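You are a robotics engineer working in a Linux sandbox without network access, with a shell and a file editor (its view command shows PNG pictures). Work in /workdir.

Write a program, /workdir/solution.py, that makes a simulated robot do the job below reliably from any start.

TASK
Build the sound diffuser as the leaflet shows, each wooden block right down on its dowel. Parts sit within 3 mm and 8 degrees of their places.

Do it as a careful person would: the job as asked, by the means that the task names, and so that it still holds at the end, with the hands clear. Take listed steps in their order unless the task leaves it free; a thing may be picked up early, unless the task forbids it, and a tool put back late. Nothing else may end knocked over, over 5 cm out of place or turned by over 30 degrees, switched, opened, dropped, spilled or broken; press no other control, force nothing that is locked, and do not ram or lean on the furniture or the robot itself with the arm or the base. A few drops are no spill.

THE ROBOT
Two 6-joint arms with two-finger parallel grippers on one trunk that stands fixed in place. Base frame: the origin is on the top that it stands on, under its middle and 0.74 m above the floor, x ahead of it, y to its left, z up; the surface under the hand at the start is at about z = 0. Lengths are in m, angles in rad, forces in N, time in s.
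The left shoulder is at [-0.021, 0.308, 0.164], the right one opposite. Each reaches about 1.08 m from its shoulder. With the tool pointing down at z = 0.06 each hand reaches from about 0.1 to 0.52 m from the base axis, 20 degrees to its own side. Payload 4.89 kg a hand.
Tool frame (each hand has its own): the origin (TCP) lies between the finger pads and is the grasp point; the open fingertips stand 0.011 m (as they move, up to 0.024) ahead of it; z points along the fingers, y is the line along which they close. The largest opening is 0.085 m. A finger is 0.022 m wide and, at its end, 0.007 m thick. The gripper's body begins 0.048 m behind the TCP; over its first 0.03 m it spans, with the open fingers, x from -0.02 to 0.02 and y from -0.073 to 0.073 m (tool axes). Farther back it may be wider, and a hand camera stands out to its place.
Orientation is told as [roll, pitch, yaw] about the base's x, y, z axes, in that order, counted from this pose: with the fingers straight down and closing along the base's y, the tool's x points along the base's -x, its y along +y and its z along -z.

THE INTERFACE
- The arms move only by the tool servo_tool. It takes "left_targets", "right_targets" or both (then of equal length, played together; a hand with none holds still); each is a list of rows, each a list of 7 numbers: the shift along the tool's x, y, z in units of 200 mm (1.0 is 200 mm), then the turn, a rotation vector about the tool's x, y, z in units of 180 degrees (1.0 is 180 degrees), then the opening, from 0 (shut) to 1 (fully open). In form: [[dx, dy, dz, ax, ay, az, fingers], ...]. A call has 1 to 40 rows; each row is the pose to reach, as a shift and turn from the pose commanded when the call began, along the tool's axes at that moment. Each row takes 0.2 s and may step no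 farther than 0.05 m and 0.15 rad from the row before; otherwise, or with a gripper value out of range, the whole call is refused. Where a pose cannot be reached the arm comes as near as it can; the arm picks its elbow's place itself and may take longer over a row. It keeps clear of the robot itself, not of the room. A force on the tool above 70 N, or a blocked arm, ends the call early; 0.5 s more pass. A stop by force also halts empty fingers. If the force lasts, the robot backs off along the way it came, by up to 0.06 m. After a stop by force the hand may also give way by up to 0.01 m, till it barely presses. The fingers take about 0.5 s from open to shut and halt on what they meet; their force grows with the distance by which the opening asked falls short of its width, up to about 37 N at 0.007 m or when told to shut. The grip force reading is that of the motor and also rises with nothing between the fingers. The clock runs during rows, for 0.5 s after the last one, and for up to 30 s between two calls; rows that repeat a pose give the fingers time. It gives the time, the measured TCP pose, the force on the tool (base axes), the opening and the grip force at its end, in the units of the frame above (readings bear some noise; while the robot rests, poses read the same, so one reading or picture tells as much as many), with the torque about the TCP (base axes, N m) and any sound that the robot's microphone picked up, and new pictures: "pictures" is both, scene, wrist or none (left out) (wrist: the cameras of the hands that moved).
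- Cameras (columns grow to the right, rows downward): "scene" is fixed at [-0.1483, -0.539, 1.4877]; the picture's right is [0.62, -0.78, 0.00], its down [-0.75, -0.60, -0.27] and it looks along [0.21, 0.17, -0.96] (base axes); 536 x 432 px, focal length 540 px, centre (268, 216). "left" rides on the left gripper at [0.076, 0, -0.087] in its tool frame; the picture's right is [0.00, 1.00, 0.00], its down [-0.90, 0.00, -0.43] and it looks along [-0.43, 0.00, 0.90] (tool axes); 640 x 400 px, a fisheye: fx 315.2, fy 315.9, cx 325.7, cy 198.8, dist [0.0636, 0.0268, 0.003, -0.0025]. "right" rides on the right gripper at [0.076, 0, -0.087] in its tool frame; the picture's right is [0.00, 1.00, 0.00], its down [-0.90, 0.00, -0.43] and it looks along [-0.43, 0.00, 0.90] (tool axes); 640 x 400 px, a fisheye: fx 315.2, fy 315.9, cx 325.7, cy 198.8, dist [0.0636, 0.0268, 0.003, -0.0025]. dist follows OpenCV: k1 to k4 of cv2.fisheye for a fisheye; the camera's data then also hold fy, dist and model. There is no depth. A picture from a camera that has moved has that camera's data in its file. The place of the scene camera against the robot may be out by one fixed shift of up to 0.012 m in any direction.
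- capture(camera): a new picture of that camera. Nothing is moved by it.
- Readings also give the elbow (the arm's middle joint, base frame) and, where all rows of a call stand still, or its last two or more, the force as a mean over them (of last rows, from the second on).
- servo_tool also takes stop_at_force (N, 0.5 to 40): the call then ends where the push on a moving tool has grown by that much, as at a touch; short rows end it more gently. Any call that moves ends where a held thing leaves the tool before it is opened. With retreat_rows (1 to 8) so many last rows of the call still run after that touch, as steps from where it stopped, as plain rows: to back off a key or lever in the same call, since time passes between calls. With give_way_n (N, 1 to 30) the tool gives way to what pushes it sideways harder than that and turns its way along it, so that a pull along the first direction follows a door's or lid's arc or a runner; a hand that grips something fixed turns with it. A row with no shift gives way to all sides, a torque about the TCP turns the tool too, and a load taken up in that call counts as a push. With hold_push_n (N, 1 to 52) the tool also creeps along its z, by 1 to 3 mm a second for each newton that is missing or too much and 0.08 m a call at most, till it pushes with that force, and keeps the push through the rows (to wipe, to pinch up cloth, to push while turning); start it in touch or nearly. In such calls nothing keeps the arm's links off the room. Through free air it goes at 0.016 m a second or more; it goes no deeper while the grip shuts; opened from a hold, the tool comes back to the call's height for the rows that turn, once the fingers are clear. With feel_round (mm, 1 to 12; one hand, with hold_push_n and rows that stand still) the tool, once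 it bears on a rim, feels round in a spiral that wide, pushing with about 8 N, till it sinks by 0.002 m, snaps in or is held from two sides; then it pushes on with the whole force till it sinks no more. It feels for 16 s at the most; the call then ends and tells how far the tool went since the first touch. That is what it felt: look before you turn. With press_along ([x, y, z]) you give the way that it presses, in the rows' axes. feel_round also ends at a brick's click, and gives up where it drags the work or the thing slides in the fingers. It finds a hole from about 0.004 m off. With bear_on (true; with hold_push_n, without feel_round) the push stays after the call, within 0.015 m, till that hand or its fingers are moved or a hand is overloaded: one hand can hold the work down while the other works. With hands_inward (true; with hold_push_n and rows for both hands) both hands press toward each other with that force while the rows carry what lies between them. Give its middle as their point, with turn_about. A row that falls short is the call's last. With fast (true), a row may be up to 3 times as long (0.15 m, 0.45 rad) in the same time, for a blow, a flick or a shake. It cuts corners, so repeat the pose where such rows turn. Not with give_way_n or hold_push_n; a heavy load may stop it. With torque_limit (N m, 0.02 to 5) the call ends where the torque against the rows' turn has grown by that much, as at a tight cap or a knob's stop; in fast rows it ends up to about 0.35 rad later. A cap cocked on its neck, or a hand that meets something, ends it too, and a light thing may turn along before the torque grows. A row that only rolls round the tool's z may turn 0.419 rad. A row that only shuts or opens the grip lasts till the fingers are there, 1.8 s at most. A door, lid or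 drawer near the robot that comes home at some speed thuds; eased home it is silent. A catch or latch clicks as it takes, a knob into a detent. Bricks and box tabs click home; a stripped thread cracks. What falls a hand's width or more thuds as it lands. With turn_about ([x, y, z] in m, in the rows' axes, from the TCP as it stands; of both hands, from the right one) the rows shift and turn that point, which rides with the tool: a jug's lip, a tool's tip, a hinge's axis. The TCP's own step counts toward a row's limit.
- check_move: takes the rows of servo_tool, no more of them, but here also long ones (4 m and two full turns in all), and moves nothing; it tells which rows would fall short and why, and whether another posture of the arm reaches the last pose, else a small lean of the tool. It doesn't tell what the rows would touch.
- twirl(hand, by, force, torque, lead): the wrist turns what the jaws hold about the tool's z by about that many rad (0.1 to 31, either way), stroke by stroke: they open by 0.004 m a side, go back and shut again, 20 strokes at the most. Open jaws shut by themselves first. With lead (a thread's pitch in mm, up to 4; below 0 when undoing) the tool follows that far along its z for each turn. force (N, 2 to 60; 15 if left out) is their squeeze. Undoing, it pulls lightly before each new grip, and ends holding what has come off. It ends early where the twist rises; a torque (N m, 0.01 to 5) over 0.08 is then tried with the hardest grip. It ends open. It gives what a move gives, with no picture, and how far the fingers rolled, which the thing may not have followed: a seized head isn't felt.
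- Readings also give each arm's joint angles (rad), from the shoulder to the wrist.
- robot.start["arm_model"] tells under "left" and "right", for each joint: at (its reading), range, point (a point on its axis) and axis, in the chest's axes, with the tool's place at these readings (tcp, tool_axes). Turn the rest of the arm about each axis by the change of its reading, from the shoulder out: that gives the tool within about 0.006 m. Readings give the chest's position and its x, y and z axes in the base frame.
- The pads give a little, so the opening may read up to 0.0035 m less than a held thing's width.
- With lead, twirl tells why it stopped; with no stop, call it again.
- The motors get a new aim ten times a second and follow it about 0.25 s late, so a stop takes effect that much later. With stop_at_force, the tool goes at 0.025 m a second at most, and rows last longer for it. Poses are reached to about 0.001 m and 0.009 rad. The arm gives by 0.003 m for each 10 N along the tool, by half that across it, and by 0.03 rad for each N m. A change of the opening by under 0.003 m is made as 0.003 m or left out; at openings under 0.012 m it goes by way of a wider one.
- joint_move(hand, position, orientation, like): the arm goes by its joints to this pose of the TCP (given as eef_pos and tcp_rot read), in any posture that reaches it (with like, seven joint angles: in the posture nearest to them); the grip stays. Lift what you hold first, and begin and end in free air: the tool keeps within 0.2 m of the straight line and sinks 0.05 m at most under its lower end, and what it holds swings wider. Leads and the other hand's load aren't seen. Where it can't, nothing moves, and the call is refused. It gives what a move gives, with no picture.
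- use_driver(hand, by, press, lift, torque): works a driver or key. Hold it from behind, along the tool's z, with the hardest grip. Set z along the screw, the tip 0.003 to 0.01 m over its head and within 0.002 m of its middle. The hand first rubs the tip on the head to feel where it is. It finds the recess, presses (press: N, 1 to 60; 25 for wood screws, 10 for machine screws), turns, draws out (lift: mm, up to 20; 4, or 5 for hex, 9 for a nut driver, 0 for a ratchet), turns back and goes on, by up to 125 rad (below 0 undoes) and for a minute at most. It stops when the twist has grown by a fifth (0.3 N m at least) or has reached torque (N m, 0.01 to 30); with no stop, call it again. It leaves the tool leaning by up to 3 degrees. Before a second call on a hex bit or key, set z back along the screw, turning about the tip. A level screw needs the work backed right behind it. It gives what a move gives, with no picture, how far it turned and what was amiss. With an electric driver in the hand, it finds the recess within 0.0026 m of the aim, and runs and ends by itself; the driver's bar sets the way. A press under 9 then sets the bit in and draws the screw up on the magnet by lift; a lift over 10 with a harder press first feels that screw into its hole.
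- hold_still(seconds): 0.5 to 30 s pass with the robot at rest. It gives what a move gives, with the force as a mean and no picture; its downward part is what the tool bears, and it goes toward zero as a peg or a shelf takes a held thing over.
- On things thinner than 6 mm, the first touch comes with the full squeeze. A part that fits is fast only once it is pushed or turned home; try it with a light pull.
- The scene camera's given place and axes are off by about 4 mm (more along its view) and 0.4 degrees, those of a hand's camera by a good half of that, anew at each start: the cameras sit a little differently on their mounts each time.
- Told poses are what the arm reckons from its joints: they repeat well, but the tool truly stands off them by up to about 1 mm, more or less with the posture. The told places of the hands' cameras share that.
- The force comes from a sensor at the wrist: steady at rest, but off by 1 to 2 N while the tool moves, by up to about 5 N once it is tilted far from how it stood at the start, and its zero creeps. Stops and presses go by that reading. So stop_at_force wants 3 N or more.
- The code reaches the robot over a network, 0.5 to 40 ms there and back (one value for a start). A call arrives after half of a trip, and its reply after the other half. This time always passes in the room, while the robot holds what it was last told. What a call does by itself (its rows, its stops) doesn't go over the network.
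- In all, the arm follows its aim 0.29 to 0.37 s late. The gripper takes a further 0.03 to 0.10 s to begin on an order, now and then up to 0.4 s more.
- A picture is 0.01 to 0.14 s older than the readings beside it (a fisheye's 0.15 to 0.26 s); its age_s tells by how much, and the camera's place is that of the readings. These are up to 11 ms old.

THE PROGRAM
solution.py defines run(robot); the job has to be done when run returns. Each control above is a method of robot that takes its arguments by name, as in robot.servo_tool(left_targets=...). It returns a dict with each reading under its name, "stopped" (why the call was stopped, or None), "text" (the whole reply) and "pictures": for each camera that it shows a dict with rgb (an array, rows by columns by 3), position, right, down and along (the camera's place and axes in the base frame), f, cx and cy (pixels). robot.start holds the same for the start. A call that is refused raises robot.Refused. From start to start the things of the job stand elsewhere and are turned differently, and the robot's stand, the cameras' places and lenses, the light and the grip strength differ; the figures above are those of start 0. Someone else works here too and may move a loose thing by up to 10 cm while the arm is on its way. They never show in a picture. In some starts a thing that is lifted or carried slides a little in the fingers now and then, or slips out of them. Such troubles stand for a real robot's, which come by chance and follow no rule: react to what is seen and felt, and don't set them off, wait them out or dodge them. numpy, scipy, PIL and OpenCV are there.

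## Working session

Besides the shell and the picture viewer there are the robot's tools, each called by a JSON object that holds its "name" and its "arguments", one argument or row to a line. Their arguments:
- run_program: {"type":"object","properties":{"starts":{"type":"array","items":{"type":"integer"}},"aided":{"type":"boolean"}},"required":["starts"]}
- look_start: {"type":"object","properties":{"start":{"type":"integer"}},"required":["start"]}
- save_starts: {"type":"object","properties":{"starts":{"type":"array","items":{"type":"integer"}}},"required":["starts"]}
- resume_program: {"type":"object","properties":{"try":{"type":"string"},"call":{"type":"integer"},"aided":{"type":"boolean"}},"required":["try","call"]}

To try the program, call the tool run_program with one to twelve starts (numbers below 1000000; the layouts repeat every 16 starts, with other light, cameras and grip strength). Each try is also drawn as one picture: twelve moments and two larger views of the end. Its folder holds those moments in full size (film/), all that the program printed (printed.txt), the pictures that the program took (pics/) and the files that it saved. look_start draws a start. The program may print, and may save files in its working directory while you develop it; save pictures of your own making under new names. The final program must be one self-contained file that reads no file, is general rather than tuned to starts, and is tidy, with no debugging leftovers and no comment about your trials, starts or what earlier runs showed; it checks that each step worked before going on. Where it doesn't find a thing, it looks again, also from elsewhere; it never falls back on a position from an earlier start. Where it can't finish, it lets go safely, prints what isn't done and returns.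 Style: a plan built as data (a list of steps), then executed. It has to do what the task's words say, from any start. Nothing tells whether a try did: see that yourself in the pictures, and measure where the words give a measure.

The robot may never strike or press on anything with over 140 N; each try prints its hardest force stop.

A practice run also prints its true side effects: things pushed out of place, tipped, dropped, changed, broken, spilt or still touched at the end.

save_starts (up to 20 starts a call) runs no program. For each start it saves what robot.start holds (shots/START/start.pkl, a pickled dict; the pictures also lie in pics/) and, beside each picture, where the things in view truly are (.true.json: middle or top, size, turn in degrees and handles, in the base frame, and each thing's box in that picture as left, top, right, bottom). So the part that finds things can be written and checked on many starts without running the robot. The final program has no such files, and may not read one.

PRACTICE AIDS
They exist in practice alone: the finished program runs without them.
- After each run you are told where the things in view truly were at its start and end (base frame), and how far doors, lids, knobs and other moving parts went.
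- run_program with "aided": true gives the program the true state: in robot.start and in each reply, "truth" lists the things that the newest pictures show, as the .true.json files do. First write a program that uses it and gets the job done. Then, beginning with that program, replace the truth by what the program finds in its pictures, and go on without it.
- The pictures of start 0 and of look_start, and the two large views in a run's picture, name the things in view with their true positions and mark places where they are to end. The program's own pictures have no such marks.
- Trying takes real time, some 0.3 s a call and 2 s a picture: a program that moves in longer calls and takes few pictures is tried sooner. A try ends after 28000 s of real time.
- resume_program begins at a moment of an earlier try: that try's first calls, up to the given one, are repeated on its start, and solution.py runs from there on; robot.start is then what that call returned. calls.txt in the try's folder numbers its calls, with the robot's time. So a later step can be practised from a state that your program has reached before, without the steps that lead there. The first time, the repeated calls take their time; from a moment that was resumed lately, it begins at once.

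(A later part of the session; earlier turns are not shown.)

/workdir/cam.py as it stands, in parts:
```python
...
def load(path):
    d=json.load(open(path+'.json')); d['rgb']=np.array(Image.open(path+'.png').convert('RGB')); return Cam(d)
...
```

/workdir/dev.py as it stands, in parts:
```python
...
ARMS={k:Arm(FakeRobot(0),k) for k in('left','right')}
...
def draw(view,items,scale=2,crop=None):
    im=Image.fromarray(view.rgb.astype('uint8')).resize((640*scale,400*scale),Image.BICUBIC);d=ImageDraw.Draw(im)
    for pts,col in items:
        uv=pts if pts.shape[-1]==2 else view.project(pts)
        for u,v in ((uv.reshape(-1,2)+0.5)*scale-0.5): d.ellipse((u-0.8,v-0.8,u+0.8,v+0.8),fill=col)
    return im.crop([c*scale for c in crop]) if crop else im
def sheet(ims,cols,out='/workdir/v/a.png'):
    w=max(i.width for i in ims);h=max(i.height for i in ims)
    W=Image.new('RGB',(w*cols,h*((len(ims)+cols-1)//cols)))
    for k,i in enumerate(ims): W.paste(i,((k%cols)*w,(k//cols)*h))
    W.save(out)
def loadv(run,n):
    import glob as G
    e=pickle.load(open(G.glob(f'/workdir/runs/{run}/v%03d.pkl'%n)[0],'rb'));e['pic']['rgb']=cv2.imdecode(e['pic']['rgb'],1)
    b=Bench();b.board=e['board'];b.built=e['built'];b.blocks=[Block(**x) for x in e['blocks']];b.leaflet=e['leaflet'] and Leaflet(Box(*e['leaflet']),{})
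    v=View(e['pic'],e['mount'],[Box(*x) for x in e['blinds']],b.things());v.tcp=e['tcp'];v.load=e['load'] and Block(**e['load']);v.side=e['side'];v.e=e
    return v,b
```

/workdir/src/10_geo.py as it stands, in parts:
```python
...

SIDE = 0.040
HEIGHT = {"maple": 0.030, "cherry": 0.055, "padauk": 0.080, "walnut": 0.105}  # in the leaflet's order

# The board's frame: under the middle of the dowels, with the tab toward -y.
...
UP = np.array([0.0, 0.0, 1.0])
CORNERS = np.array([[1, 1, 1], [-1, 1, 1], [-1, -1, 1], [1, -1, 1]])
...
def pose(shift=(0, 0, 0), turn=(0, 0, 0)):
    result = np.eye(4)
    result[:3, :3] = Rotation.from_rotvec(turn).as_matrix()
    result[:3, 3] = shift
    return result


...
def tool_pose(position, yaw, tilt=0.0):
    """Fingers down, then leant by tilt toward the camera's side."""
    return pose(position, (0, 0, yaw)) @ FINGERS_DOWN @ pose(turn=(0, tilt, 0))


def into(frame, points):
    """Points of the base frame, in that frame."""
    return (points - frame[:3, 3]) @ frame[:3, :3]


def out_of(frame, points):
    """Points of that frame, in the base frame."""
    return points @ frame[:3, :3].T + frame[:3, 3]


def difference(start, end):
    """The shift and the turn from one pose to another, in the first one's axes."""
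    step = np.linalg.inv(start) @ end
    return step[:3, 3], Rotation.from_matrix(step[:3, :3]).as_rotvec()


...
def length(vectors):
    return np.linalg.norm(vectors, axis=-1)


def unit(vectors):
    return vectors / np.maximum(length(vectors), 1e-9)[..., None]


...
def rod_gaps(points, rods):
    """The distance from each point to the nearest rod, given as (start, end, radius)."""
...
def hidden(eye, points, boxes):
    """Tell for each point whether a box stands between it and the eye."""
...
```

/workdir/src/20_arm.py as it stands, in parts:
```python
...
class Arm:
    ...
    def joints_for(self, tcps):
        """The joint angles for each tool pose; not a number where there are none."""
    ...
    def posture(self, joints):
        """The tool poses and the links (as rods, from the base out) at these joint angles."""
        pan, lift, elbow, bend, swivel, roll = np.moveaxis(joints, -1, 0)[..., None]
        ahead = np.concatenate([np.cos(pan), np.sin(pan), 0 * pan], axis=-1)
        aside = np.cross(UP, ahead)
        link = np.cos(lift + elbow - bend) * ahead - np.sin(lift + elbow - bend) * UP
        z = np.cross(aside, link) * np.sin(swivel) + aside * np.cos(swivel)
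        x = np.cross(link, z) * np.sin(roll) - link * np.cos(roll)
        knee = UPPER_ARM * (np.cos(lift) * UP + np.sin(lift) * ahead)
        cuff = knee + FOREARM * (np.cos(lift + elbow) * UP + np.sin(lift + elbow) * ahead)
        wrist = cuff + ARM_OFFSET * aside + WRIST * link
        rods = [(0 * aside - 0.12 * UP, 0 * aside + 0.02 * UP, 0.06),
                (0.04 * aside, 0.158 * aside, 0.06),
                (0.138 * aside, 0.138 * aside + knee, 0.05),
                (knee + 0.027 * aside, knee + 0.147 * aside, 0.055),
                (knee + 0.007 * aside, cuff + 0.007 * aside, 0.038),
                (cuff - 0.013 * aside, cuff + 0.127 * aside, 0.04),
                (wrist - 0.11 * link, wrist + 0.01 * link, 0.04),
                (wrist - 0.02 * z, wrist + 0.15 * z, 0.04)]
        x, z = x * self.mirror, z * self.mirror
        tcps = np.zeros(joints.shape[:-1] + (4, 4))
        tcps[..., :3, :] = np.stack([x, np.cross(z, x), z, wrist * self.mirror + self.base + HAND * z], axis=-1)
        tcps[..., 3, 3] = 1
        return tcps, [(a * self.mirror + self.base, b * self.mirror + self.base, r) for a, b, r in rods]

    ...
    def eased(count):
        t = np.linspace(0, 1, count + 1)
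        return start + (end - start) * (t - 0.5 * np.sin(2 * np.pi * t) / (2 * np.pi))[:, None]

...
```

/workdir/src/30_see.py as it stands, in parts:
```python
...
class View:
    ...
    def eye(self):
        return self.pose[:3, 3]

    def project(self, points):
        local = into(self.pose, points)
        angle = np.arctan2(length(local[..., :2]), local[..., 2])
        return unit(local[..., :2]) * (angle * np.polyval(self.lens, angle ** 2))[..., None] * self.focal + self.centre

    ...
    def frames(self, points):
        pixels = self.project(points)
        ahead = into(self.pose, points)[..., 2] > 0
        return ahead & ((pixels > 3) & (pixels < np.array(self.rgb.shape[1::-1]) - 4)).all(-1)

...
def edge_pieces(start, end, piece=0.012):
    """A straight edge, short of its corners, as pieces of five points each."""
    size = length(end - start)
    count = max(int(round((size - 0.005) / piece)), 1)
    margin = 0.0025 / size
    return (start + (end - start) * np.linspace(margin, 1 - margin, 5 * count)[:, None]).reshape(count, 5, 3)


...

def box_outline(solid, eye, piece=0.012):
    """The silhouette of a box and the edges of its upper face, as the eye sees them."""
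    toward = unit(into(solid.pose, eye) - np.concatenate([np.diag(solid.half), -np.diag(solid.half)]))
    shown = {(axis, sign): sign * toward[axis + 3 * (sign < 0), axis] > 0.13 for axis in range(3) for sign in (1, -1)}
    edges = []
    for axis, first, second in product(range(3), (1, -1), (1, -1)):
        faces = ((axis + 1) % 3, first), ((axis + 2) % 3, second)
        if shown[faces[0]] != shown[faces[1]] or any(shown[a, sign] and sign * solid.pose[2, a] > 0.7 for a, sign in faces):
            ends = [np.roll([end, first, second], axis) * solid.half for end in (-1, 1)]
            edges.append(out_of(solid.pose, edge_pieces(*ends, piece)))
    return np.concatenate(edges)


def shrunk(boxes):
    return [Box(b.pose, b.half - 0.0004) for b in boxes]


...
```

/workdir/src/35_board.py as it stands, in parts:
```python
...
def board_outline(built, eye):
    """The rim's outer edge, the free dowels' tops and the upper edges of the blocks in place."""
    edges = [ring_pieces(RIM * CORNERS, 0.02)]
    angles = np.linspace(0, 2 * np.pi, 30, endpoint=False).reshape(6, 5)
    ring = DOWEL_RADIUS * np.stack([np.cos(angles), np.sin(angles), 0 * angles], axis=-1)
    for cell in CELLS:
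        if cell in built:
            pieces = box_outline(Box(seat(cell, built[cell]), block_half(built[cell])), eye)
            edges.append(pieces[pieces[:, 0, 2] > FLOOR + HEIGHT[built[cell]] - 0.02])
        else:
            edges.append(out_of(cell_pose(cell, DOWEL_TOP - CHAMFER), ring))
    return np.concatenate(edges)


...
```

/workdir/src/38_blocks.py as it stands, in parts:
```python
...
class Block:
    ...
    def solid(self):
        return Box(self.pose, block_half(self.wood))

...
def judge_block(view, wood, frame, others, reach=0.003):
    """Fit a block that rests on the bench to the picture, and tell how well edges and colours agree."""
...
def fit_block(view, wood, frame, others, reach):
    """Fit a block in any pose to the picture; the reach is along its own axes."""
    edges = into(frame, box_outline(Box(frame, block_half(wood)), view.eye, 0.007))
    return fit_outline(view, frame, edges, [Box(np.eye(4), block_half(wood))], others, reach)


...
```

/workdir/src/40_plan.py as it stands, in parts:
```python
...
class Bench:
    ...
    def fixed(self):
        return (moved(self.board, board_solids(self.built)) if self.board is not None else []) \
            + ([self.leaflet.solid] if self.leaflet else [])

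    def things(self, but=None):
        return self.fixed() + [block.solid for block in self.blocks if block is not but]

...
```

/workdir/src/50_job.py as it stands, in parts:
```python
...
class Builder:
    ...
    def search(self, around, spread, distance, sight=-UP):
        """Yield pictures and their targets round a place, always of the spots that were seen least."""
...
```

View /workdir/v/a.png

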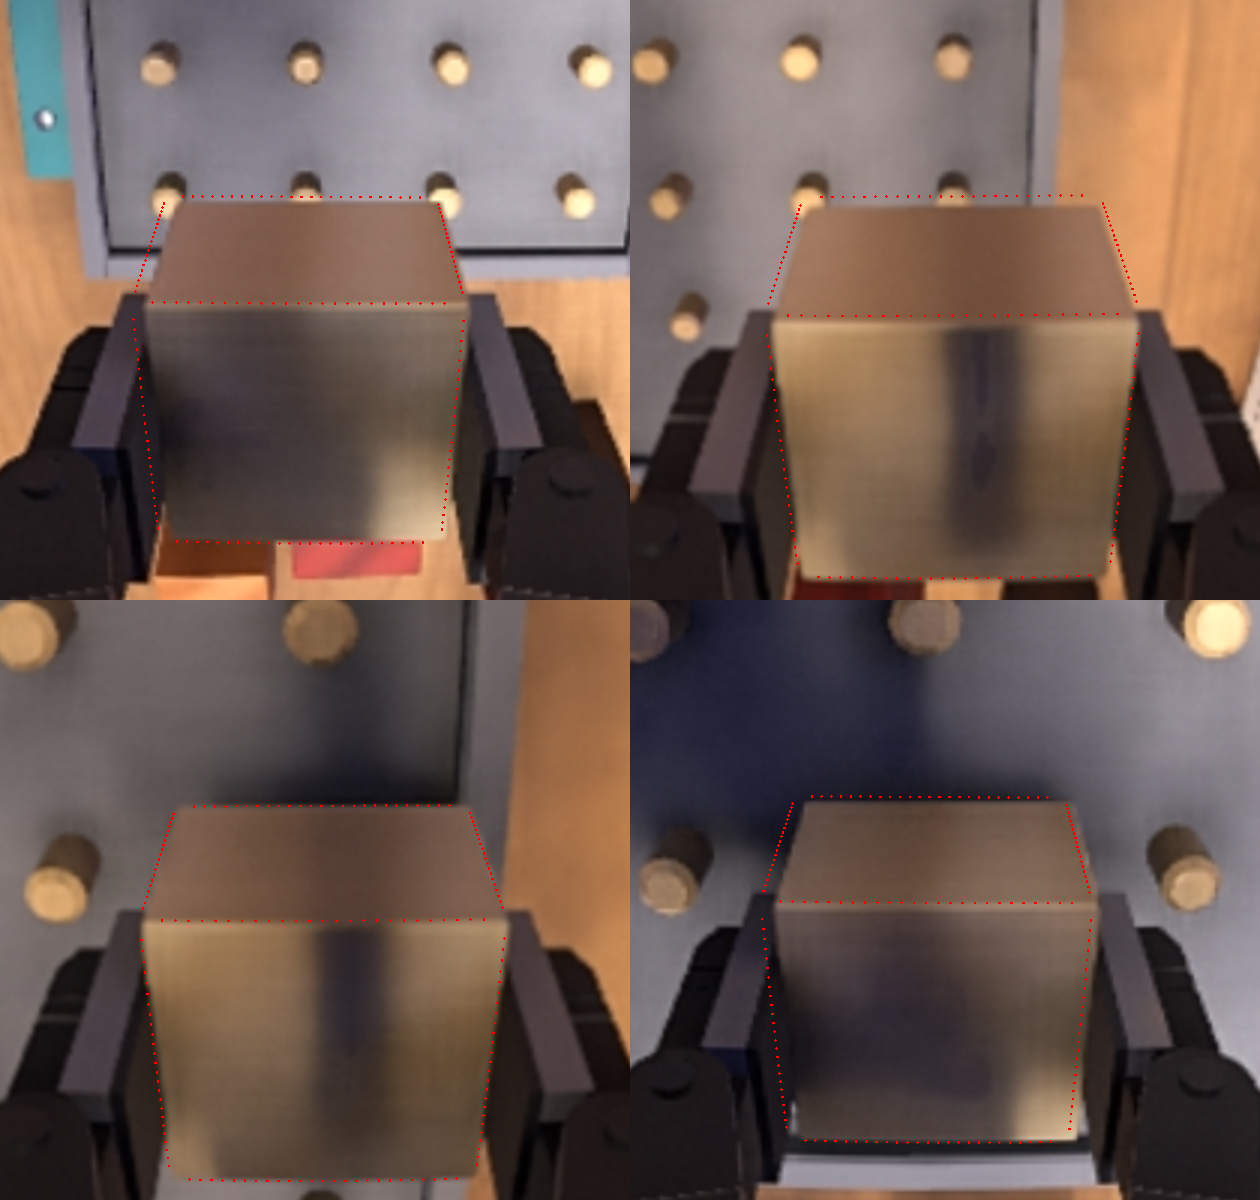

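```bash
cd /workdir && python3 - <<'EOF'
p='src/30_see.py';s=open(p).read()
i=s.index('def box_outline');j=s.index('def shrunk')
s=s[:i]+'''def block_outline(solid, eye, piece=0.012):
    """The silhouette of a block and the edges of its upper face, as the eye sees them; the edges are eased."""
    sights = unit(into(solid.pose, eye) - np.concatenate([np.diag(solid.half), -np.diag(solid.half)]))
    facing = {(axis, sign): sign * sights[axis + 3 * (sign < 0), axis] for axis in range(3) for sign in (1, -1)}
    edges = []
    for axis, first, second in product(range(3), (1, -1), (1, -1)):
        faces = ((axis + 1) % 3, first), ((axis + 2) % 3, second)
        shown = [facing[face] > 0.13 for face in faces]
        if shown[0] != shown[1] or all(shown) and any(sign * solid.pose[2, a] > 0.7 for a, sign in faces):
            bulge = unit(np.ones(2) if all(shown) else abs(np.array([facing[face] for face in faces[::-1]])))
            half = solid.half - EASING * np.roll([0, *(1 - bulge)], axis)
            edges.append(out_of(solid.pose, edge_pieces(*[np.roll([end, first, second], axis) * half for end in (-1, 1)], piece)))
    return np.concatenate(edges)


'''+s[j:]
s=s.replace("b.half - 0.0004","b.half - 0.001")
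open(p,'w').write(s)
for p in('src/35_board.py','src/38_blocks.py'):
    s=open(p).read().replace('box_outline','block_outline');open(p,'w').write(s)
p='src/10_geo.py';s=open(p).read()
s=s.replace("SIDE = 0.040\n","SIDE = 0.040\nEASING = 0.001  # the radius of a block's edges\n")
open(p,'w').write(s)
EOF
cat > t18.py <<'EOF'
exec(open('dev.py').read())
import re
S=[]
for run in('009_start0','009_start5','009_start6','009_start14'):
    f=0
    for l in open(f'runs/{run}/log.txt'):
        if 'PICK' in l: f=1
        m=re.search(r'view (\d+)',l)
        if m: n=int(m[1])
        if 'fit_block' in l and f: f=0;S.append((run,n,loadv(run,n)[0]))
for EASING in(0,.001,.0015,.002,.003):
    R={}
    for run,n,v in S:
        f=v.tcp@v.load.pose;w=v.load.wood
        a=fit_block(v,w,f,[],(.002,.002,0,0,0,.02));b=fit_block(v,w,a.pose,[],(.002,.001,.003,0,.03,.01))
        R.setdefault((run[4:],v.side),[]).append([*difference(f,a.pose)[0][:2]*1e3,a.support,*(difference(f,b.pose)[0]*1e3)[::2],difference(f,b.pose)[1][1]*1e3,b.support])
    print(EASING)
    for k,r in R.items(): print('  ',k,np.mean(r,0).round(2),np.std(r,0).round(2))
EOF
python3 t18.py
```

```text
0
   ('start0', 'right') [ 0.72  0.33  0.7   1.3  -1.55  0.78  0.95] [0.49 0.33 0.12 0.5  0.7  8.7  0.04]
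   ('start5', 'right') [ 0.31  0.26  0.73  0.89 -1.38  0.89  0.95] [0.81 0.45 0.11 0.67 0.79 6.73 0.04]
   ('start6', 'right') [ 0.76  0.45  0.65  1.48 -1.63  2.22  0.92] [ 0.51  0.38  0.11  0.59  1.   11.55  0.05]
   ('start14', 'right') [-0.57 -0.24  0.67  0.17 -2.14 -6.37  0.93] [0.36 0.59 0.05 0.65 0.31 9.28 0.03]
   ('start14', 'left') [ 0.83  1.45  0.68  1.97 -2.21  8.47  1.  ] [0.   0.02 0.   0.06 0.05 4.93 0.  ]
0.001
   ('start0', 'right') [ 0.33  0.25  0.86  0.43 -0.35  0.45  0.95] [0.6  0.24 0.08 0.54 0.65 8.38 0.03]
   ('start5', 'right') [-0.    0.2   0.88  0.   -0.16 -0.59  0.95] [0.77 0.32 0.08 0.64 0.67 6.47 0.03]
   ('start6', 'right') [ 0.52  0.2   0.78  0.62 -0.44  0.56  0.91] [ 0.5   0.4   0.09  0.45  0.87 11.83  0.05]
   ('start14', 'right') [-1.12 -0.22  0.84 -0.75 -0.75 -5.53  0.93] [0.61 0.42 0.09 0.64 0.25 9.32 0.05]
   ('start14', 'left') [ 0.58  1.27  0.97  0.97 -0.72  7.86  1.  ] [0.04 0.01 0.   0.04 0.07 4.81 0.  ]
0.0015
   ('start0', 'right') [ 0.14  0.19  0.85 -0.01  0.27  1.2   0.94] [0.56 0.2  0.13 0.55 0.64 7.32 0.04]
   ('start5', 'right') [-0.08  0.15  0.84 -0.45  0.47 -1.5   0.94] [0.76 0.3  0.13 0.65 0.64 6.44 0.04]
   ('start6', 'right') [0.43 0.14 0.77 0.19 0.13 0.04 0.91] [ 0.52  0.36  0.12  0.46  0.83 11.81  0.07]
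   ('start14', 'right') [-1.16 -0.12  0.87 -1.2  -0.01 -6.74  0.94] [0.53 0.42 0.04 0.65 0.32 8.37 0.04]
   ('start14', 'left') [ 0.52  1.18  0.98  0.5  -0.04  7.44  1.  ] [0.05 0.01 0.02 0.03 0.07 4.41 0.  ]
0.002
   ('start0', 'right') [-0.11  0.16  0.81 -0.44  0.86 -0.68  0.92] [0.59 0.18 0.12 0.54 0.6  8.04 0.07]
   ('start5', 'right') [-0.42  0.12  0.77 -0.89  1.06 -1.55  0.93] [0.74 0.29 0.1  0.67 0.61 7.4  0.03]
   ('start6', 'right') [ 0.26  0.12  0.79 -0.22  0.71 -0.96  0.89] [ 0.5   0.26  0.16  0.51  0.78 11.46  0.07]
   ('start14', 'right') [-1.36 -0.13  0.78 -1.59  0.43 -5.06  0.93] [ 0.61  0.36  0.08  0.67  0.3  13.6   0.03]
   ('start14', 'left') [ 0.53  1.13  0.84 -0.01  0.71  6.91  0.97] [0.02 0.01 0.09 0.06 0.03 4.75 0.03]
0.003
   ('start0', 'right') [-0.4   0.17  0.7  -0.88  1.9  -4.37  0.89] [0.86 0.28 0.1  1.62 0.84 8.48 0.12]
   ('start5', 'right') [-1.    0.05  0.69 -1.75  2.25 -3.65  0.9 ] [0.79 0.23 0.11 0.68 0.6  7.29 0.05]
   ('start6', 'right') [-0.04  0.14  0.68 -1.07  1.88 -3.03  0.88] [ 0.65  0.37  0.16  0.67  0.79 11.83  0.09]
   ('start14', 'right') [-1.42  0.04  0.64 -2.4   1.7  -7.76  0.87] [ 0.26  0.34  0.11  0.61  0.24 14.71  0.02]
   ('start14', 'left') [-0.24  1.07  0.74 -0.88  2.1   2.9   0.95] [0.16 0.06 0.02 0.05 0.04 4.93 0.02]
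```

```bash
cd /workdir && sed -i 's/^EASING = 0.001 /EASING = 0.0013 /' src/10_geo.py && cat > t19.py <<'EOF'
exec(open('dev.py').read())
import re
_f=fit_outline;LAST=[0]
def fit_outline(*a):
    r=_f(*a);LAST[0]=r;return r
ims=[];R={0:[],1:[]}
for run in sys.argv[1:]:
    f=9
    for l in open(f'runs/{run}/log.txt'):
        if 'PICK' in l: f=0;xy=np.array([float(x) for x in re.search(r'\((\S+) (\S+)',l).groups()])
        if '! ' in l: f=9
        m=re.search(r'view (\d+)',l)
        if m and f<2:
            n=int(m[1]);v,b=loadv(run,n);blk=min(b.blocks,key=lambda k:length(k.pose[:2,3]-xy))
            s=judge_block(v,blk.wood,blk.pose,b.things(blk),.005);R[f].append((s.merit,LAST[0].support))
            if s.merit<.55:
                print(run,n,f,blk.wood,'merit %.2f sup %.2f n %d d %.2f'%(s.merit,LAST[0].support,len(LAST[0].points),s.distance),(1e3*difference(blk.pose,s.pose)[0]).round(1))
                c=v.project(blk.pose[:3,3]+UP*.03).astype(int)
                if len(ims)<16 and (not ims or n!=last+3): ims.append(draw(v,[(block_outline(s.solid,v.eye),'lime')],2,(c[0]-80,c[1]-70,c[0]+80,c[1]+70)))
                last=n
            f+=1
for k in R: print(k,np.percentile(R[k],[0,5,25,50],axis=0).T)
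sheet(ims,4)
EOF
python3 t19.py 009_start0 009_start5 009_start6 009_start14
```

```text
009_start0 21 1 maple merit 0.53 sup 0.84 n 16 d 0.15 [ 0.4 -0.3 -0. ]
009_start6 41 1 maple merit 0.49 sup 0.74 n 14 d 0.16 [ 0.2 -0.  -0. ]
009_start6 96 0 cherry merit -0.29 sup 0.39 n 9 d 0.25 [-3.1  2.   0. ]
009_start6 106 1 cherry merit 0.53 sup 0.83 n 19 d 0.16 [ 0.  -0.1 -0. ]
009_start6 140 1 padauk merit 0.49 sup 0.89 n 24 d 0.18 [ 0.5 -0.2 -0. ]
009_start6 143 1 padauk merit 0.43 sup 0.89 n 24 d 0.18 [ 0. -0. -0.]
009_start6 146 1 padauk merit 0.51 sup 0.89 n 24 d 0.18 [ 0.1 -0.3  0. ]
009_start6 149 1 padauk merit 0.50 sup 0.89 n 24 d 0.18 [ 0.4 -0.3  0. ]
009_start6 152 1 padauk merit 0.51 sup 0.93 n 25 d 0.18 [ 0.1  0.  -0. ]
009_start6 155 1 padauk merit 0.46 sup 0.85 n 23 d 0.18 [ 0.1 -0.3 -0. ]
009_start6 158 1 padauk merit 0.45 sup 0.89 n 24 d 0.18 [0.2 0.1 0. ]
009_start6 161 1 padauk merit 0.44 sup 0.85 n 23 d 0.18 [-0.1 -0.4  0. ]
009_start6 164 1 padauk merit 0.46 sup 0.89 n 24 d 0.18 [0.3 0.  0. ]
009_start6 167 1 padauk merit 0.53 sup 0.93 n 25 d 0.18 [ 0.5 -0.4 -0. ]
009_start6 172 1 padauk merit 0.51 sup 0.89 n 24 d 0.18 [ 0.1 -0.1 -0. ]
009_start6 175 1 padauk merit 0.51 sup 0.89 n 24 d 0.18 [ 0.3 -0.   0. ]
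009_start6 178 1 padauk merit 0.49 sup 0.93 n 25 d 0.18 [0.6 0.  0. ]
009_start14 19 1 maple merit 0.55 sup 0.84 n 16 d 0.16 [-0.2  0.2 -0. ]
0 [[-0.286   0.7241  0.8109  0.8752]
 [ 0.3913  0.8789  0.9583  1.    ]]
1 [[0.4311 0.4751 0.608  0.7281]
 [0.7368 0.813  0.8889 0.9565]]
```

View /workdir/v/a.png

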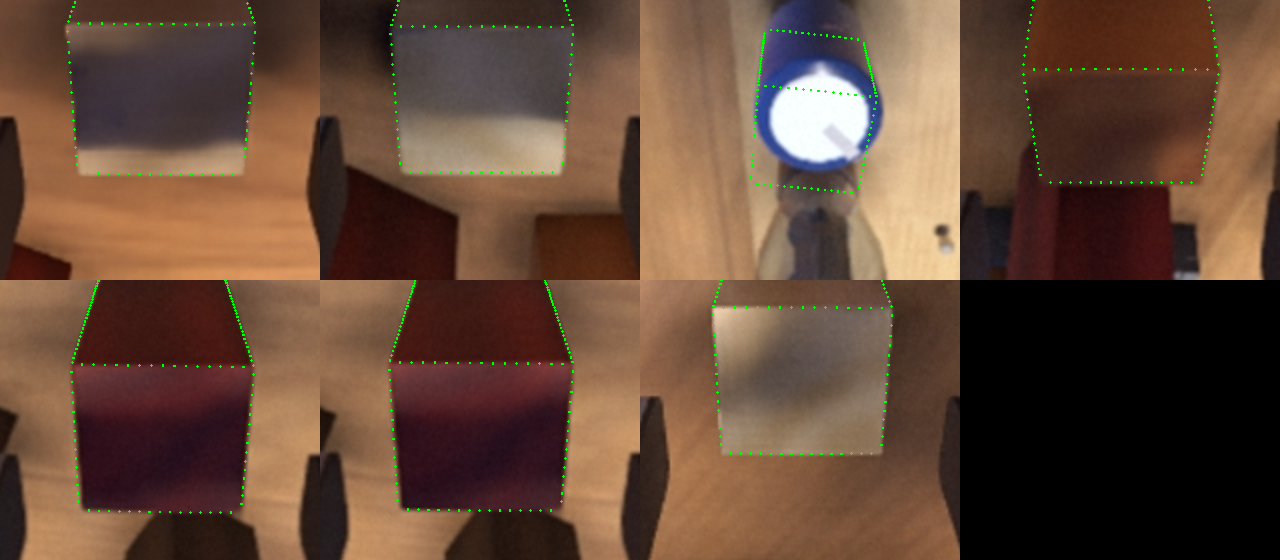

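```bash
cd /workdir && grep -n "new" runs/009_start6/log.txt | cut -c1-250 | head -12; echo; awk '/PICK right walnut/{f=1} f' runs/009_start5/log.txt | grep -vE "fit_block" | cut -c1-200 | grep -B6 -A32 -m1 "held up"; tail -12 runs/009_start5/log.txt | cut -c1-200
```

```text
29:  63.5    new ['m (0.2159 0.1221 0.0150 y14.5) 0.88', 'p (0.2885 0.1054 0.0400 y76.4) 0.75', 'w (0.3713 -0.2284 0.0525 y-3.1) 0.76', 'c (0.1511 -0.3256 0.0275 y27.7) 0.70', 'w (0.3755 0.1211 0.0525 y14.3) 0.68', 'w (0.4361 0.2176 0.0525 y0.9) 0.67
32:  69.7    new ['m (0.1130 0.2757 0.0150 y16.5) 0.95', 'c (0.1505 0.1490 0.0275 y5.8) 0.95', 'm (0.2664 0.2701 0.0150 y72.6) 0.90', 'c (0.3066 0.3520 0.0275 y20.6) 0.73']
37:  86.1    new ['m (0.1653 -0.2513 0.0150 y80.4) 0.89', 'c (0.2830 -0.5475 0.0275 y68.0) 0.84', 'm (0.1986 -0.4307 0.0150 y9.9) 0.82']
40:  91.3    new ['p (0.3707 -0.3489 0.0400 y8.2) 0.79', 'w (0.4656 -0.3253 0.0525 y63.8) 0.68', 'w (0.4266 -0.4220 0.0525 y70.3) 0.62']
45: 116.0    new ['c (0.3999 0.4884 0.0275 y-2.0) 0.65']
516: 972.4    new ['p (0.3189 -0.4376 0.0400 y67.9) 0.67']

1081.6    lower True h -0.0015 dz -1.6 [1.5, 0.8, -0.1] {}
1085.1   view 140 right (0.3012 -0.3452 0.2710 y-168.9) cpu 106
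1085.1     fit_board [-0.3 0.1 0.0 mm 0 0 -0 mrad] 0.85 191
1085.1    seat (4, 1) True
1085.1 PICK right walnut (0.3700 -0.6018 0.0525 y-149.3) tilt -0.2 -> (1, 2) (0.2849 -0.4762 0.0705 y-169.0)
1092.1    stop (0.3735 -0.5734 0.2567 y45.1) [-0.3, 0.5, 0.4] 0.0581 stopped in row 4 (right hand): the arm was blocked (upper arm on something outside); the commanded pose is now the measured one []
1092.1   ! travel the right arm was held up on its way
1092.1   ! pick the right arm was held up on its way
1093.2 PICK right walnut (0.3700 -0.6018 0.0525 y30.7) tilt 0.2 -> (1, 2) (0.2849 -0.4762 0.0705 y11.0)
1096.0    stop (0.3736 -0.5774 0.2555 y75.9) [-0.1, 0.3, 0.5] 0.0585 stopped in row 10 (right hand): the arm was blocked (upper arm on something outside); the commanded pose is now the measured one []
1096.0   ! travel the right arm was held up on its way
1096.0   ! pick the right arm was held up on its way
1097.1 PICK right walnut (0.3602 -0.6788 0.0525 y103.7) tilt 0.0 -> (1, 2) (0.2849 -0.4762 0.0705 y-169.0)
1098.6    stop (0.3734 -0.5783 0.2568 y79.4) [0.1, 0.5, 0.4] 0.0581 stopped in row 3 (right hand): the arm was blocked (upper arm on something outside); the commanded pose is now the measured one []
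1098.6   ! travel the right arm was held up on its way
1098.6   ! pick the right arm was held up on its way
1099.7 PICK right walnut (0.3602 -0.6788 0.0525 y-76.3) tilt 0.0 -> (1, 2) (0.2849 -0.4762 0.0705 y-169.0)
1100.8    stop (0.3732 -0.5800 0.2565 y80.4) [0.1, 0.4, 0.2] 0.0581 stopped in row 2 (right hand): the arm was blocked (upper arm on something outside); the commanded pose is now the measured one []
1100.8   ! travel the right arm was held up on its way
1100.8   ! pick the right arm was held up on its way
1101.6 PICK right walnut (0.3700 -0.6018 0.0525 y-59.3) tilt 0.0 -> (1, 2) (0.2849 -0.4762 0.0705 y-169.0)
1102.9    stop (0.3728 -0.5811 0.2556 y82.3) [0.0, 0.7, 0.8] 0.0581 stopped in row 3 (right hand): the arm was blocked (upper arm on something outside); the commanded pose is now the measured one []
1102.9   ! travel the right arm was held up on its way
1102.9   ! pick the right arm was held up on its way
1104.0 PICK right walnut (0.3602 -0.6788 0.0525 y-76.3) tilt -0.2 -> (1, 2) (0.2849 -0.4762 0.0705 y-169.0)
1107.1   view 141 right (0.3597 -0.6752 0.2529 y103.4) cpu 108
1110.5    stop (0.3600 -0.6762 0.2017 y104.0) [0.3, 0.3, 0.4] 0.0581 stopped in row 3 (right hand): the arm was blocked (upper arm on something outside); the commanded pose is now the measured one []
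1110.5    lower False h 0.0350 dz 92.3 [0.3, 0.3, 0.4] {}
1110.5   ! pick the fingers met something
1112.6 PICK right walnut (0.3599 -0.6792 0.0525 y-76.1) tilt -0.2 -> (1, 2) (0.2849 -0.4762 0.0705 y-169.0)
1115.0   view 142 right (0.3593 -0.6759 0.2518 y104.0) cpu 109
1121.5   view 143 right (0.3600 -0.6767 0.1445 y104.0) cpu 109
1121.5    lacking [0, 0, 0, 1] missing [('walnut', '(0.3598 -0.6795 0.0525 y13.9)')]
1121.5   ! pick the walnut block cannot be taken as planned
1129.3   view 144 right (0.4413 -0.7006 0.2130 y179.8) cpu 110
1129.3    lacking [0, 0, 0, 0] missing []
1129.3 PICK right walnut (0.3706 -0.6006 0.0525 y-150.8) tilt -0.2 -> (1, 2) (0.2849 -0.4762 0.0705 y-169.0)
1141.4   view 145 right (0.3726 -0.5984 0.2527 y29.2) cpu 114
1141.4   ! pick the walnut block cannot be taken as planned
1237.0   view 159 right (0.2643 -0.4827 0.2407 y-73.1) cpu 118
1237.0     fit_block [-0.6 0.0 -0.1 mm 0 1 0 mrad] 0.96 47
1237.0     fit_block [0.1 0.1 -0.1 mm 1 -0 -5 mrad] 0.98 48
1237.0     fit_board [-0.4 0.3 0.0 mm 0 0 2 mrad] 0.85 128
1242.5    lower True h -0.0015 dz -0.3 [-0.3, 1.2, 0.7] {}
1246.1   view 160 right (0.2640 -0.4837 0.2712 y-72.6) cpu 119
1246.1     fit_board [-0.1 -0.3 0.0 mm 0 0 -2 mrad] 0.87 172
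1246.1     fit_block [0.0 0.0 1.0 mm 0 0 7 mrad] 0.79 34
1246.1    seat (2, 3) True
1247.9    stop (0.2737 -0.5146 0.2983 y-86.1) [0.0, 0.2, 0.8] 0.052 stopped in row 6 (right hand): the arm was blocked (upper arm on something outside); the commanded pose is now the measured one []
1247.9   ! withdraw the right arm was held up on its way
1247.9 END cpu 119
```

View /workdir/runs/009_start5/film.png

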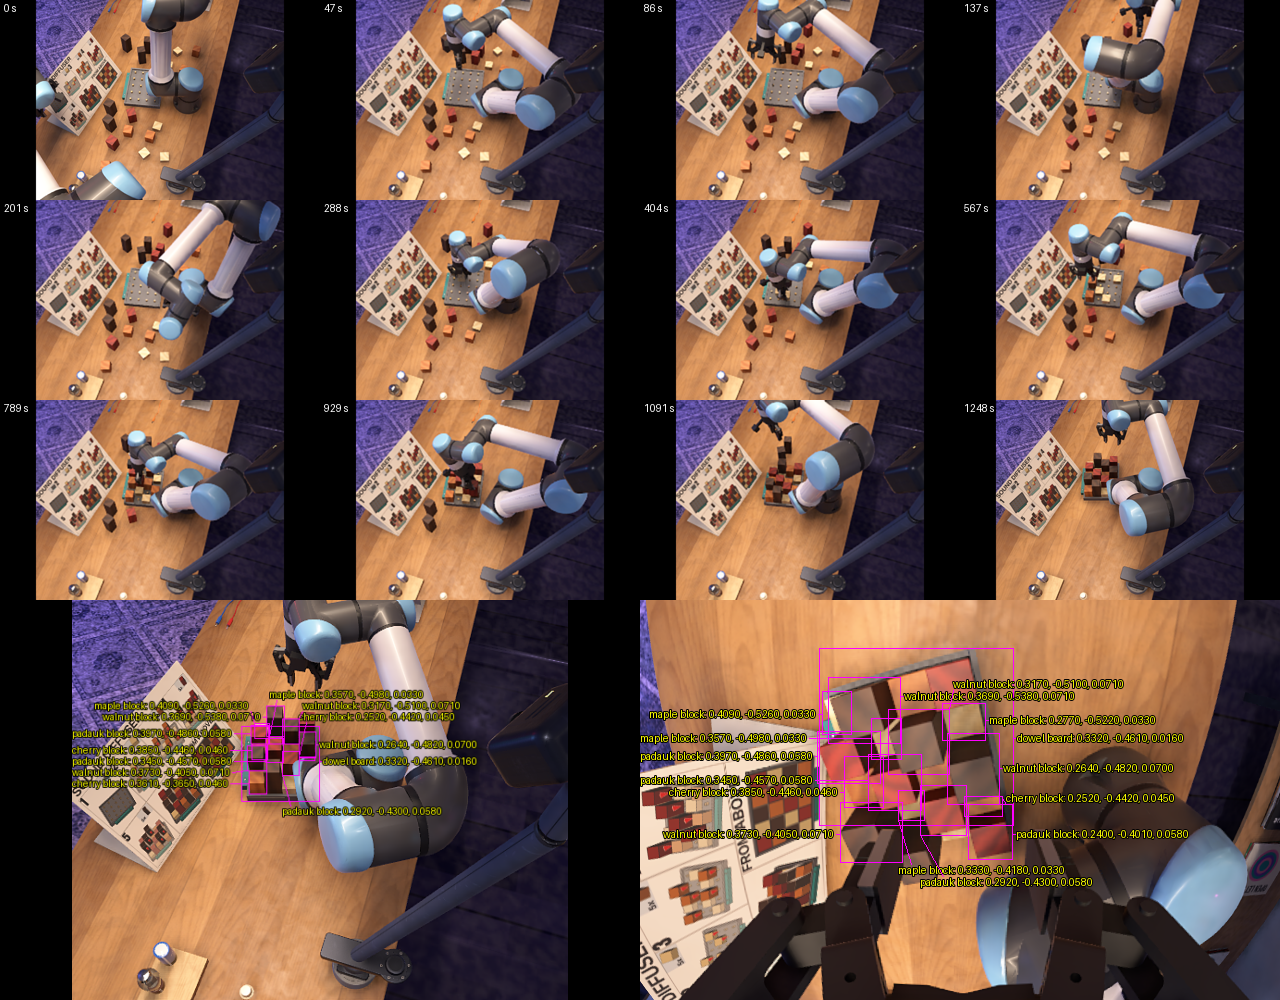

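```bash
cd /workdir && cat > t20.py <<'EOF'
exec(open('dev.py').read())
a=ARMS['right']
def loc(tcp,solids):
    q=a.joints_for(tcp);ah=np.array([np.cos(q[0]),np.sin(q[0]),0]);asd=np.cross(UP,ah);print('q',q)
    for s in solids:
        c=out_of(s.pose,CORNERS*s.half)-a.base;l=np.c_[c@asd,c@ah,c[:,2]]
        if length(l[:,:2]).min()<.23 and l[0,2]>-.1: print(l.round(3).tolist())
print(a.base)
v,b=loadv('009_start5',160);loc(tool_pose((0.2737,-0.5146,0.2983),np.radians(-86.1)),b.fixed())
v,b=loadv('009_start5',140);loc(tool_pose((0.3735,-0.5734,0.2567),np.radians(45.1),-.17),b.fixed())
ims=[]
for run,n in [('009_start5',k) for k in range(1,160)]+[('009_start0',k) for k in range(1,160)]:
    v,b=loadv(run,n);q=a.joints_for(v.tcp);ah=np.array([np.cos(q[0]),np.sin(q[0]),0]);asd=np.cross(UP,ah)
    t=np.linspace(0,6.28,60)[:,None]
    rings=[a.base+s*asd+.06*(np.cos(t)*UP+np.sin(t)*ah) for s in(.075,.138,.2)]
    if v.side=='right' and v.frames(rings[2]).mean()>.9 and not hidden(v.eye,rings[2],v.blinds[:11]).mean()>.1:
        print(run,n,v.eye.round(2),q[:2]);ims.append(draw(v,[(r,'red') for r in rings],1))
sheet(ims[:6],2)
EOF
python3 t20.py
```

```text
[ 0.06   -0.42    0.1641]
q [-1.0274 -0.7649  2.1572  1.3923  1.5708  0.4754]
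[[0.168, 0.144, -0.091], [0.158, 0.183, -0.091], [0.197, 0.193, -0.091], [0.207, 0.154, -0.091]]
[[0.138, 0.093, -0.091], [0.128, 0.132, -0.091], [0.167, 0.142, -0.091], [0.176, 0.103, -0.091]]
[[0.178, 0.103, -0.066], [0.169, 0.142, -0.066], [0.207, 0.152, -0.066], [0.217, 0.113, -0.066]]
[[0.148, 0.053, -0.066], [0.138, 0.091, -0.066], [0.177, 0.101, -0.066], [0.187, 0.062, -0.066]]
[[0.127, 0.134, -0.041], [0.118, 0.173, -0.041], [0.156, 0.183, -0.041], [0.166, 0.144, -0.041]]
q [-0.9776 -0.4327  2.135   1.6693  1.404  -1.7675]
[[0.128, 0.185, -0.091], [0.113, 0.221, -0.091], [0.149, 0.237, -0.091], [0.165, 0.2, -0.091]]
[[0.161, 0.107, -0.091], [0.145, 0.144, -0.091], [0.182, 0.16, -0.091], [0.198, 0.123, -0.091]]
[[0.139, 0.052, -0.091], [0.123, 0.089, -0.091], [0.16, 0.105, -0.091], [0.176, 0.068, -0.091]]
[[0.09, 0.168, -0.066], [0.074, 0.205, -0.066], [0.111, 0.221, -0.066], [0.126, 0.184, -0.066]]
[[0.178, 0.069, -0.066], [0.162, 0.105, -0.066], [0.199, 0.121, -0.066], [0.214, 0.084, -0.066]]
[[0.155, 0.014, -0.066], [0.14, 0.05, -0.066], [0.176, 0.066, -0.066], [0.192, 0.029, -0.066]]
009_start5 12 [-0.12 -0.65  0.29] [-2.7401 -0.6028]
009_start5 18 [ 0.06 -0.24  0.37] [ 1.1649 -0.3382]
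009_start5 85 [ 0.33 -0.38  0.27] [-0.3899 -0.6424]
009_start5 87 [ 0.33 -0.38  0.27] [-0.3758 -0.6324]
009_start5 89 [ 0.33 -0.38  0.27] [-0.3766 -0.6344]
009_start5 91 [ 0.33 -0.38  0.28] [-0.3894 -0.6446]
009_start5 120 [ 0.33 -0.34  0.3 ] [-0.2241 -0.6328]
009_start5 133 [ 0.43 -0.49  0.34] [-0.6597 -0.4472]
009_start5 135 [ 0.43 -0.49  0.34] [-0.6463 -0.4449]
009_start5 148 [ 0.38 -0.46  0.34] [-0.6715 -0.6181]
009_start0 8 [ 0.47 -0.63  0.47] [-1.0751 -0.0675]
009_start0 9 [ 0.3  -0.28  0.4 ] [-0.4682 -0.7301]
```

View /workdir/v/a.png

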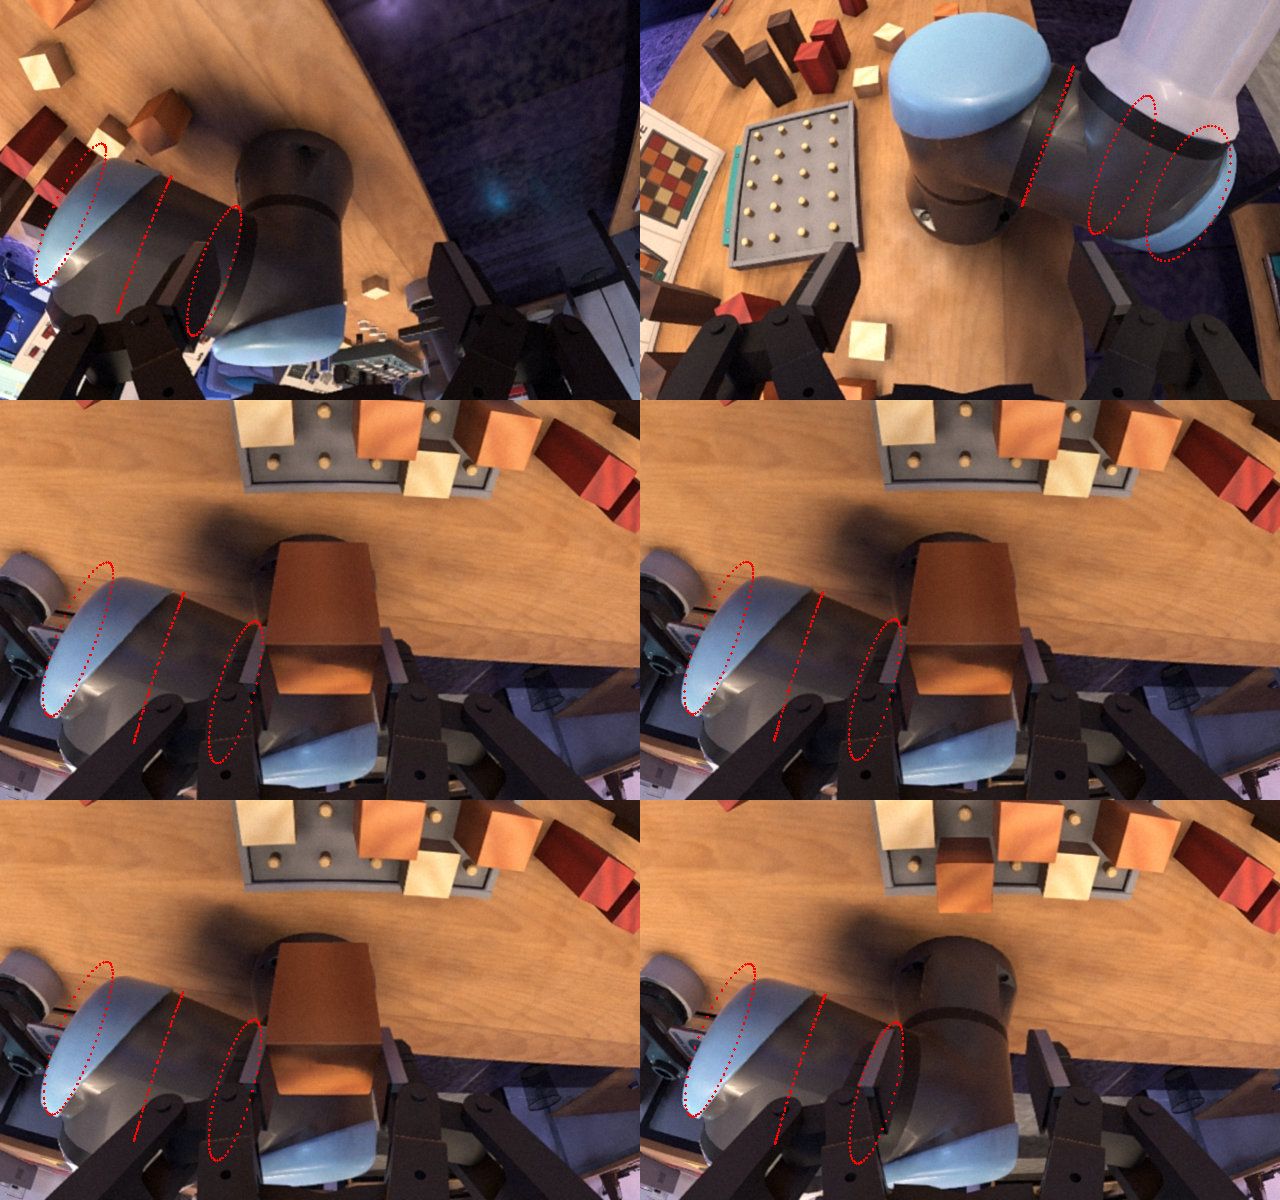

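```bash
cd /workdir
python3 - <<'EOF'
p='src/20_arm.py';s=open(p).read()
s=s.replace("""        rods = [(0 * aside - 0.12 * UP, 0 * aside + 0.02 * UP, 0.06),
                (0.04 * aside, 0.158 * aside, 0.06),
                (0.138 * aside, 0.138 * aside + knee, 0.05),""","""        rods = [(0 * aside - 0.16 * UP, 0 * aside - 0.01 * UP, 0.075),
                (0.04 * aside, 0.145 * aside, 0.058),
                (0.14 * aside - 0.06 * knee, 0.14 * aside + knee, 0.062),""")
open(p,'w').write(s)
EOF
cat > t15.py <<'EOF'
exec(open('dev.py').read())
a=ARMS['right'];o=pickle.load(open('runs/008_start1/probe.pkl','rb'))
T=np.array([x[0] for x in o]);ok=np.array(['fall short' not in x[2] for x in o])
tcps,rods=a.posture(a.joints_for(T))
hand = [((0, -0.045, -0.043), (0, 0.045, -0.043), 0.02), ((0.03, 0, -0.1), (0.065, 0, -0.085), 0.022),((0, -0.027, 0.015), (0, 0.027, 0.015), 0.011)]
hand = [((tcps @ (*x, 1))[:, :3], (tcps @ (*y, 1))[:, :3], r) for x, y, r in hand];G={}
for i,(s,e,r) in enumerate(rods[5:]+hand):
    p=np.linspace(s,e,9,axis=1);n=['w1','w2','w3','knuck','cam','fing'][i]
    for j in range(3): G[n+'-'+['base','sh','up'][j]]=rod_gaps(p,rods[j:j+1]).min(-1)-r
for k,g in G.items(): print('%-11s'%k,'ok min',np.sort(g[ok])[[0,2,6,15]].round(3),end='|')
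g=np.min(list(G.values()),0);print()
for lo in np.arange(-.01,.04,.004):
    s=(g>=lo)&(g<lo+.004);print('  %.3f'%lo,s.sum(),'%.2f'%ok[s].mean() if s.any() else '',end=';')
EOF
python3 t15.py
```

```text
w1-base     ok min [0.051 0.054 0.063 0.072]|w1-sh       ok min [0.06  0.063 0.071 0.081]|w1-up       ok min [0.045 0.047 0.055 0.063]|w2-base     ok min [0.096 0.099 0.105 0.112]|w2-sh       ok min [0.057 0.06  0.068 0.077]|w2-up       ok min [0.038 0.04  0.048 0.056]|w3-base     ok min [0.043 0.048 0.051 0.056]|w3-sh       ok min [0.035 0.042 0.046 0.049]|w3-up       ok min [0.02  0.029 0.033 0.04 ]|knuck-base  ok min [0.019 0.022 0.028 0.034]|knuck-sh    ok min [0.008 0.015 0.019 0.021]|knuck-up    ok min [0.008 0.01  0.011 0.014]|cam-base    ok min [0.02  0.023 0.027 0.031]|cam-sh      ok min [0.014 0.016 0.018 0.03 ]|cam-up      ok min [0.016 0.019 0.023 0.034]|fing-base   ok min [-0.007 -0.001  0.001  0.01 ]|fing-sh     ok min [0.007 0.01  0.012 0.014]|fing-up     ok min [0.009 0.012 0.013 0.016]|
  -0.010 21 0.05;  -0.006 37 0.03;  -0.002 63 0.08;  0.002 85 0.07;  0.006 77 0.10;  0.010 90 0.46;  0.014 98 0.77;  0.018 93 0.85;  0.022 92 0.89;  0.026 106 0.96;  0.030 96 1.00;  0.034 90 1.00;  0.038 78 1.00;
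```

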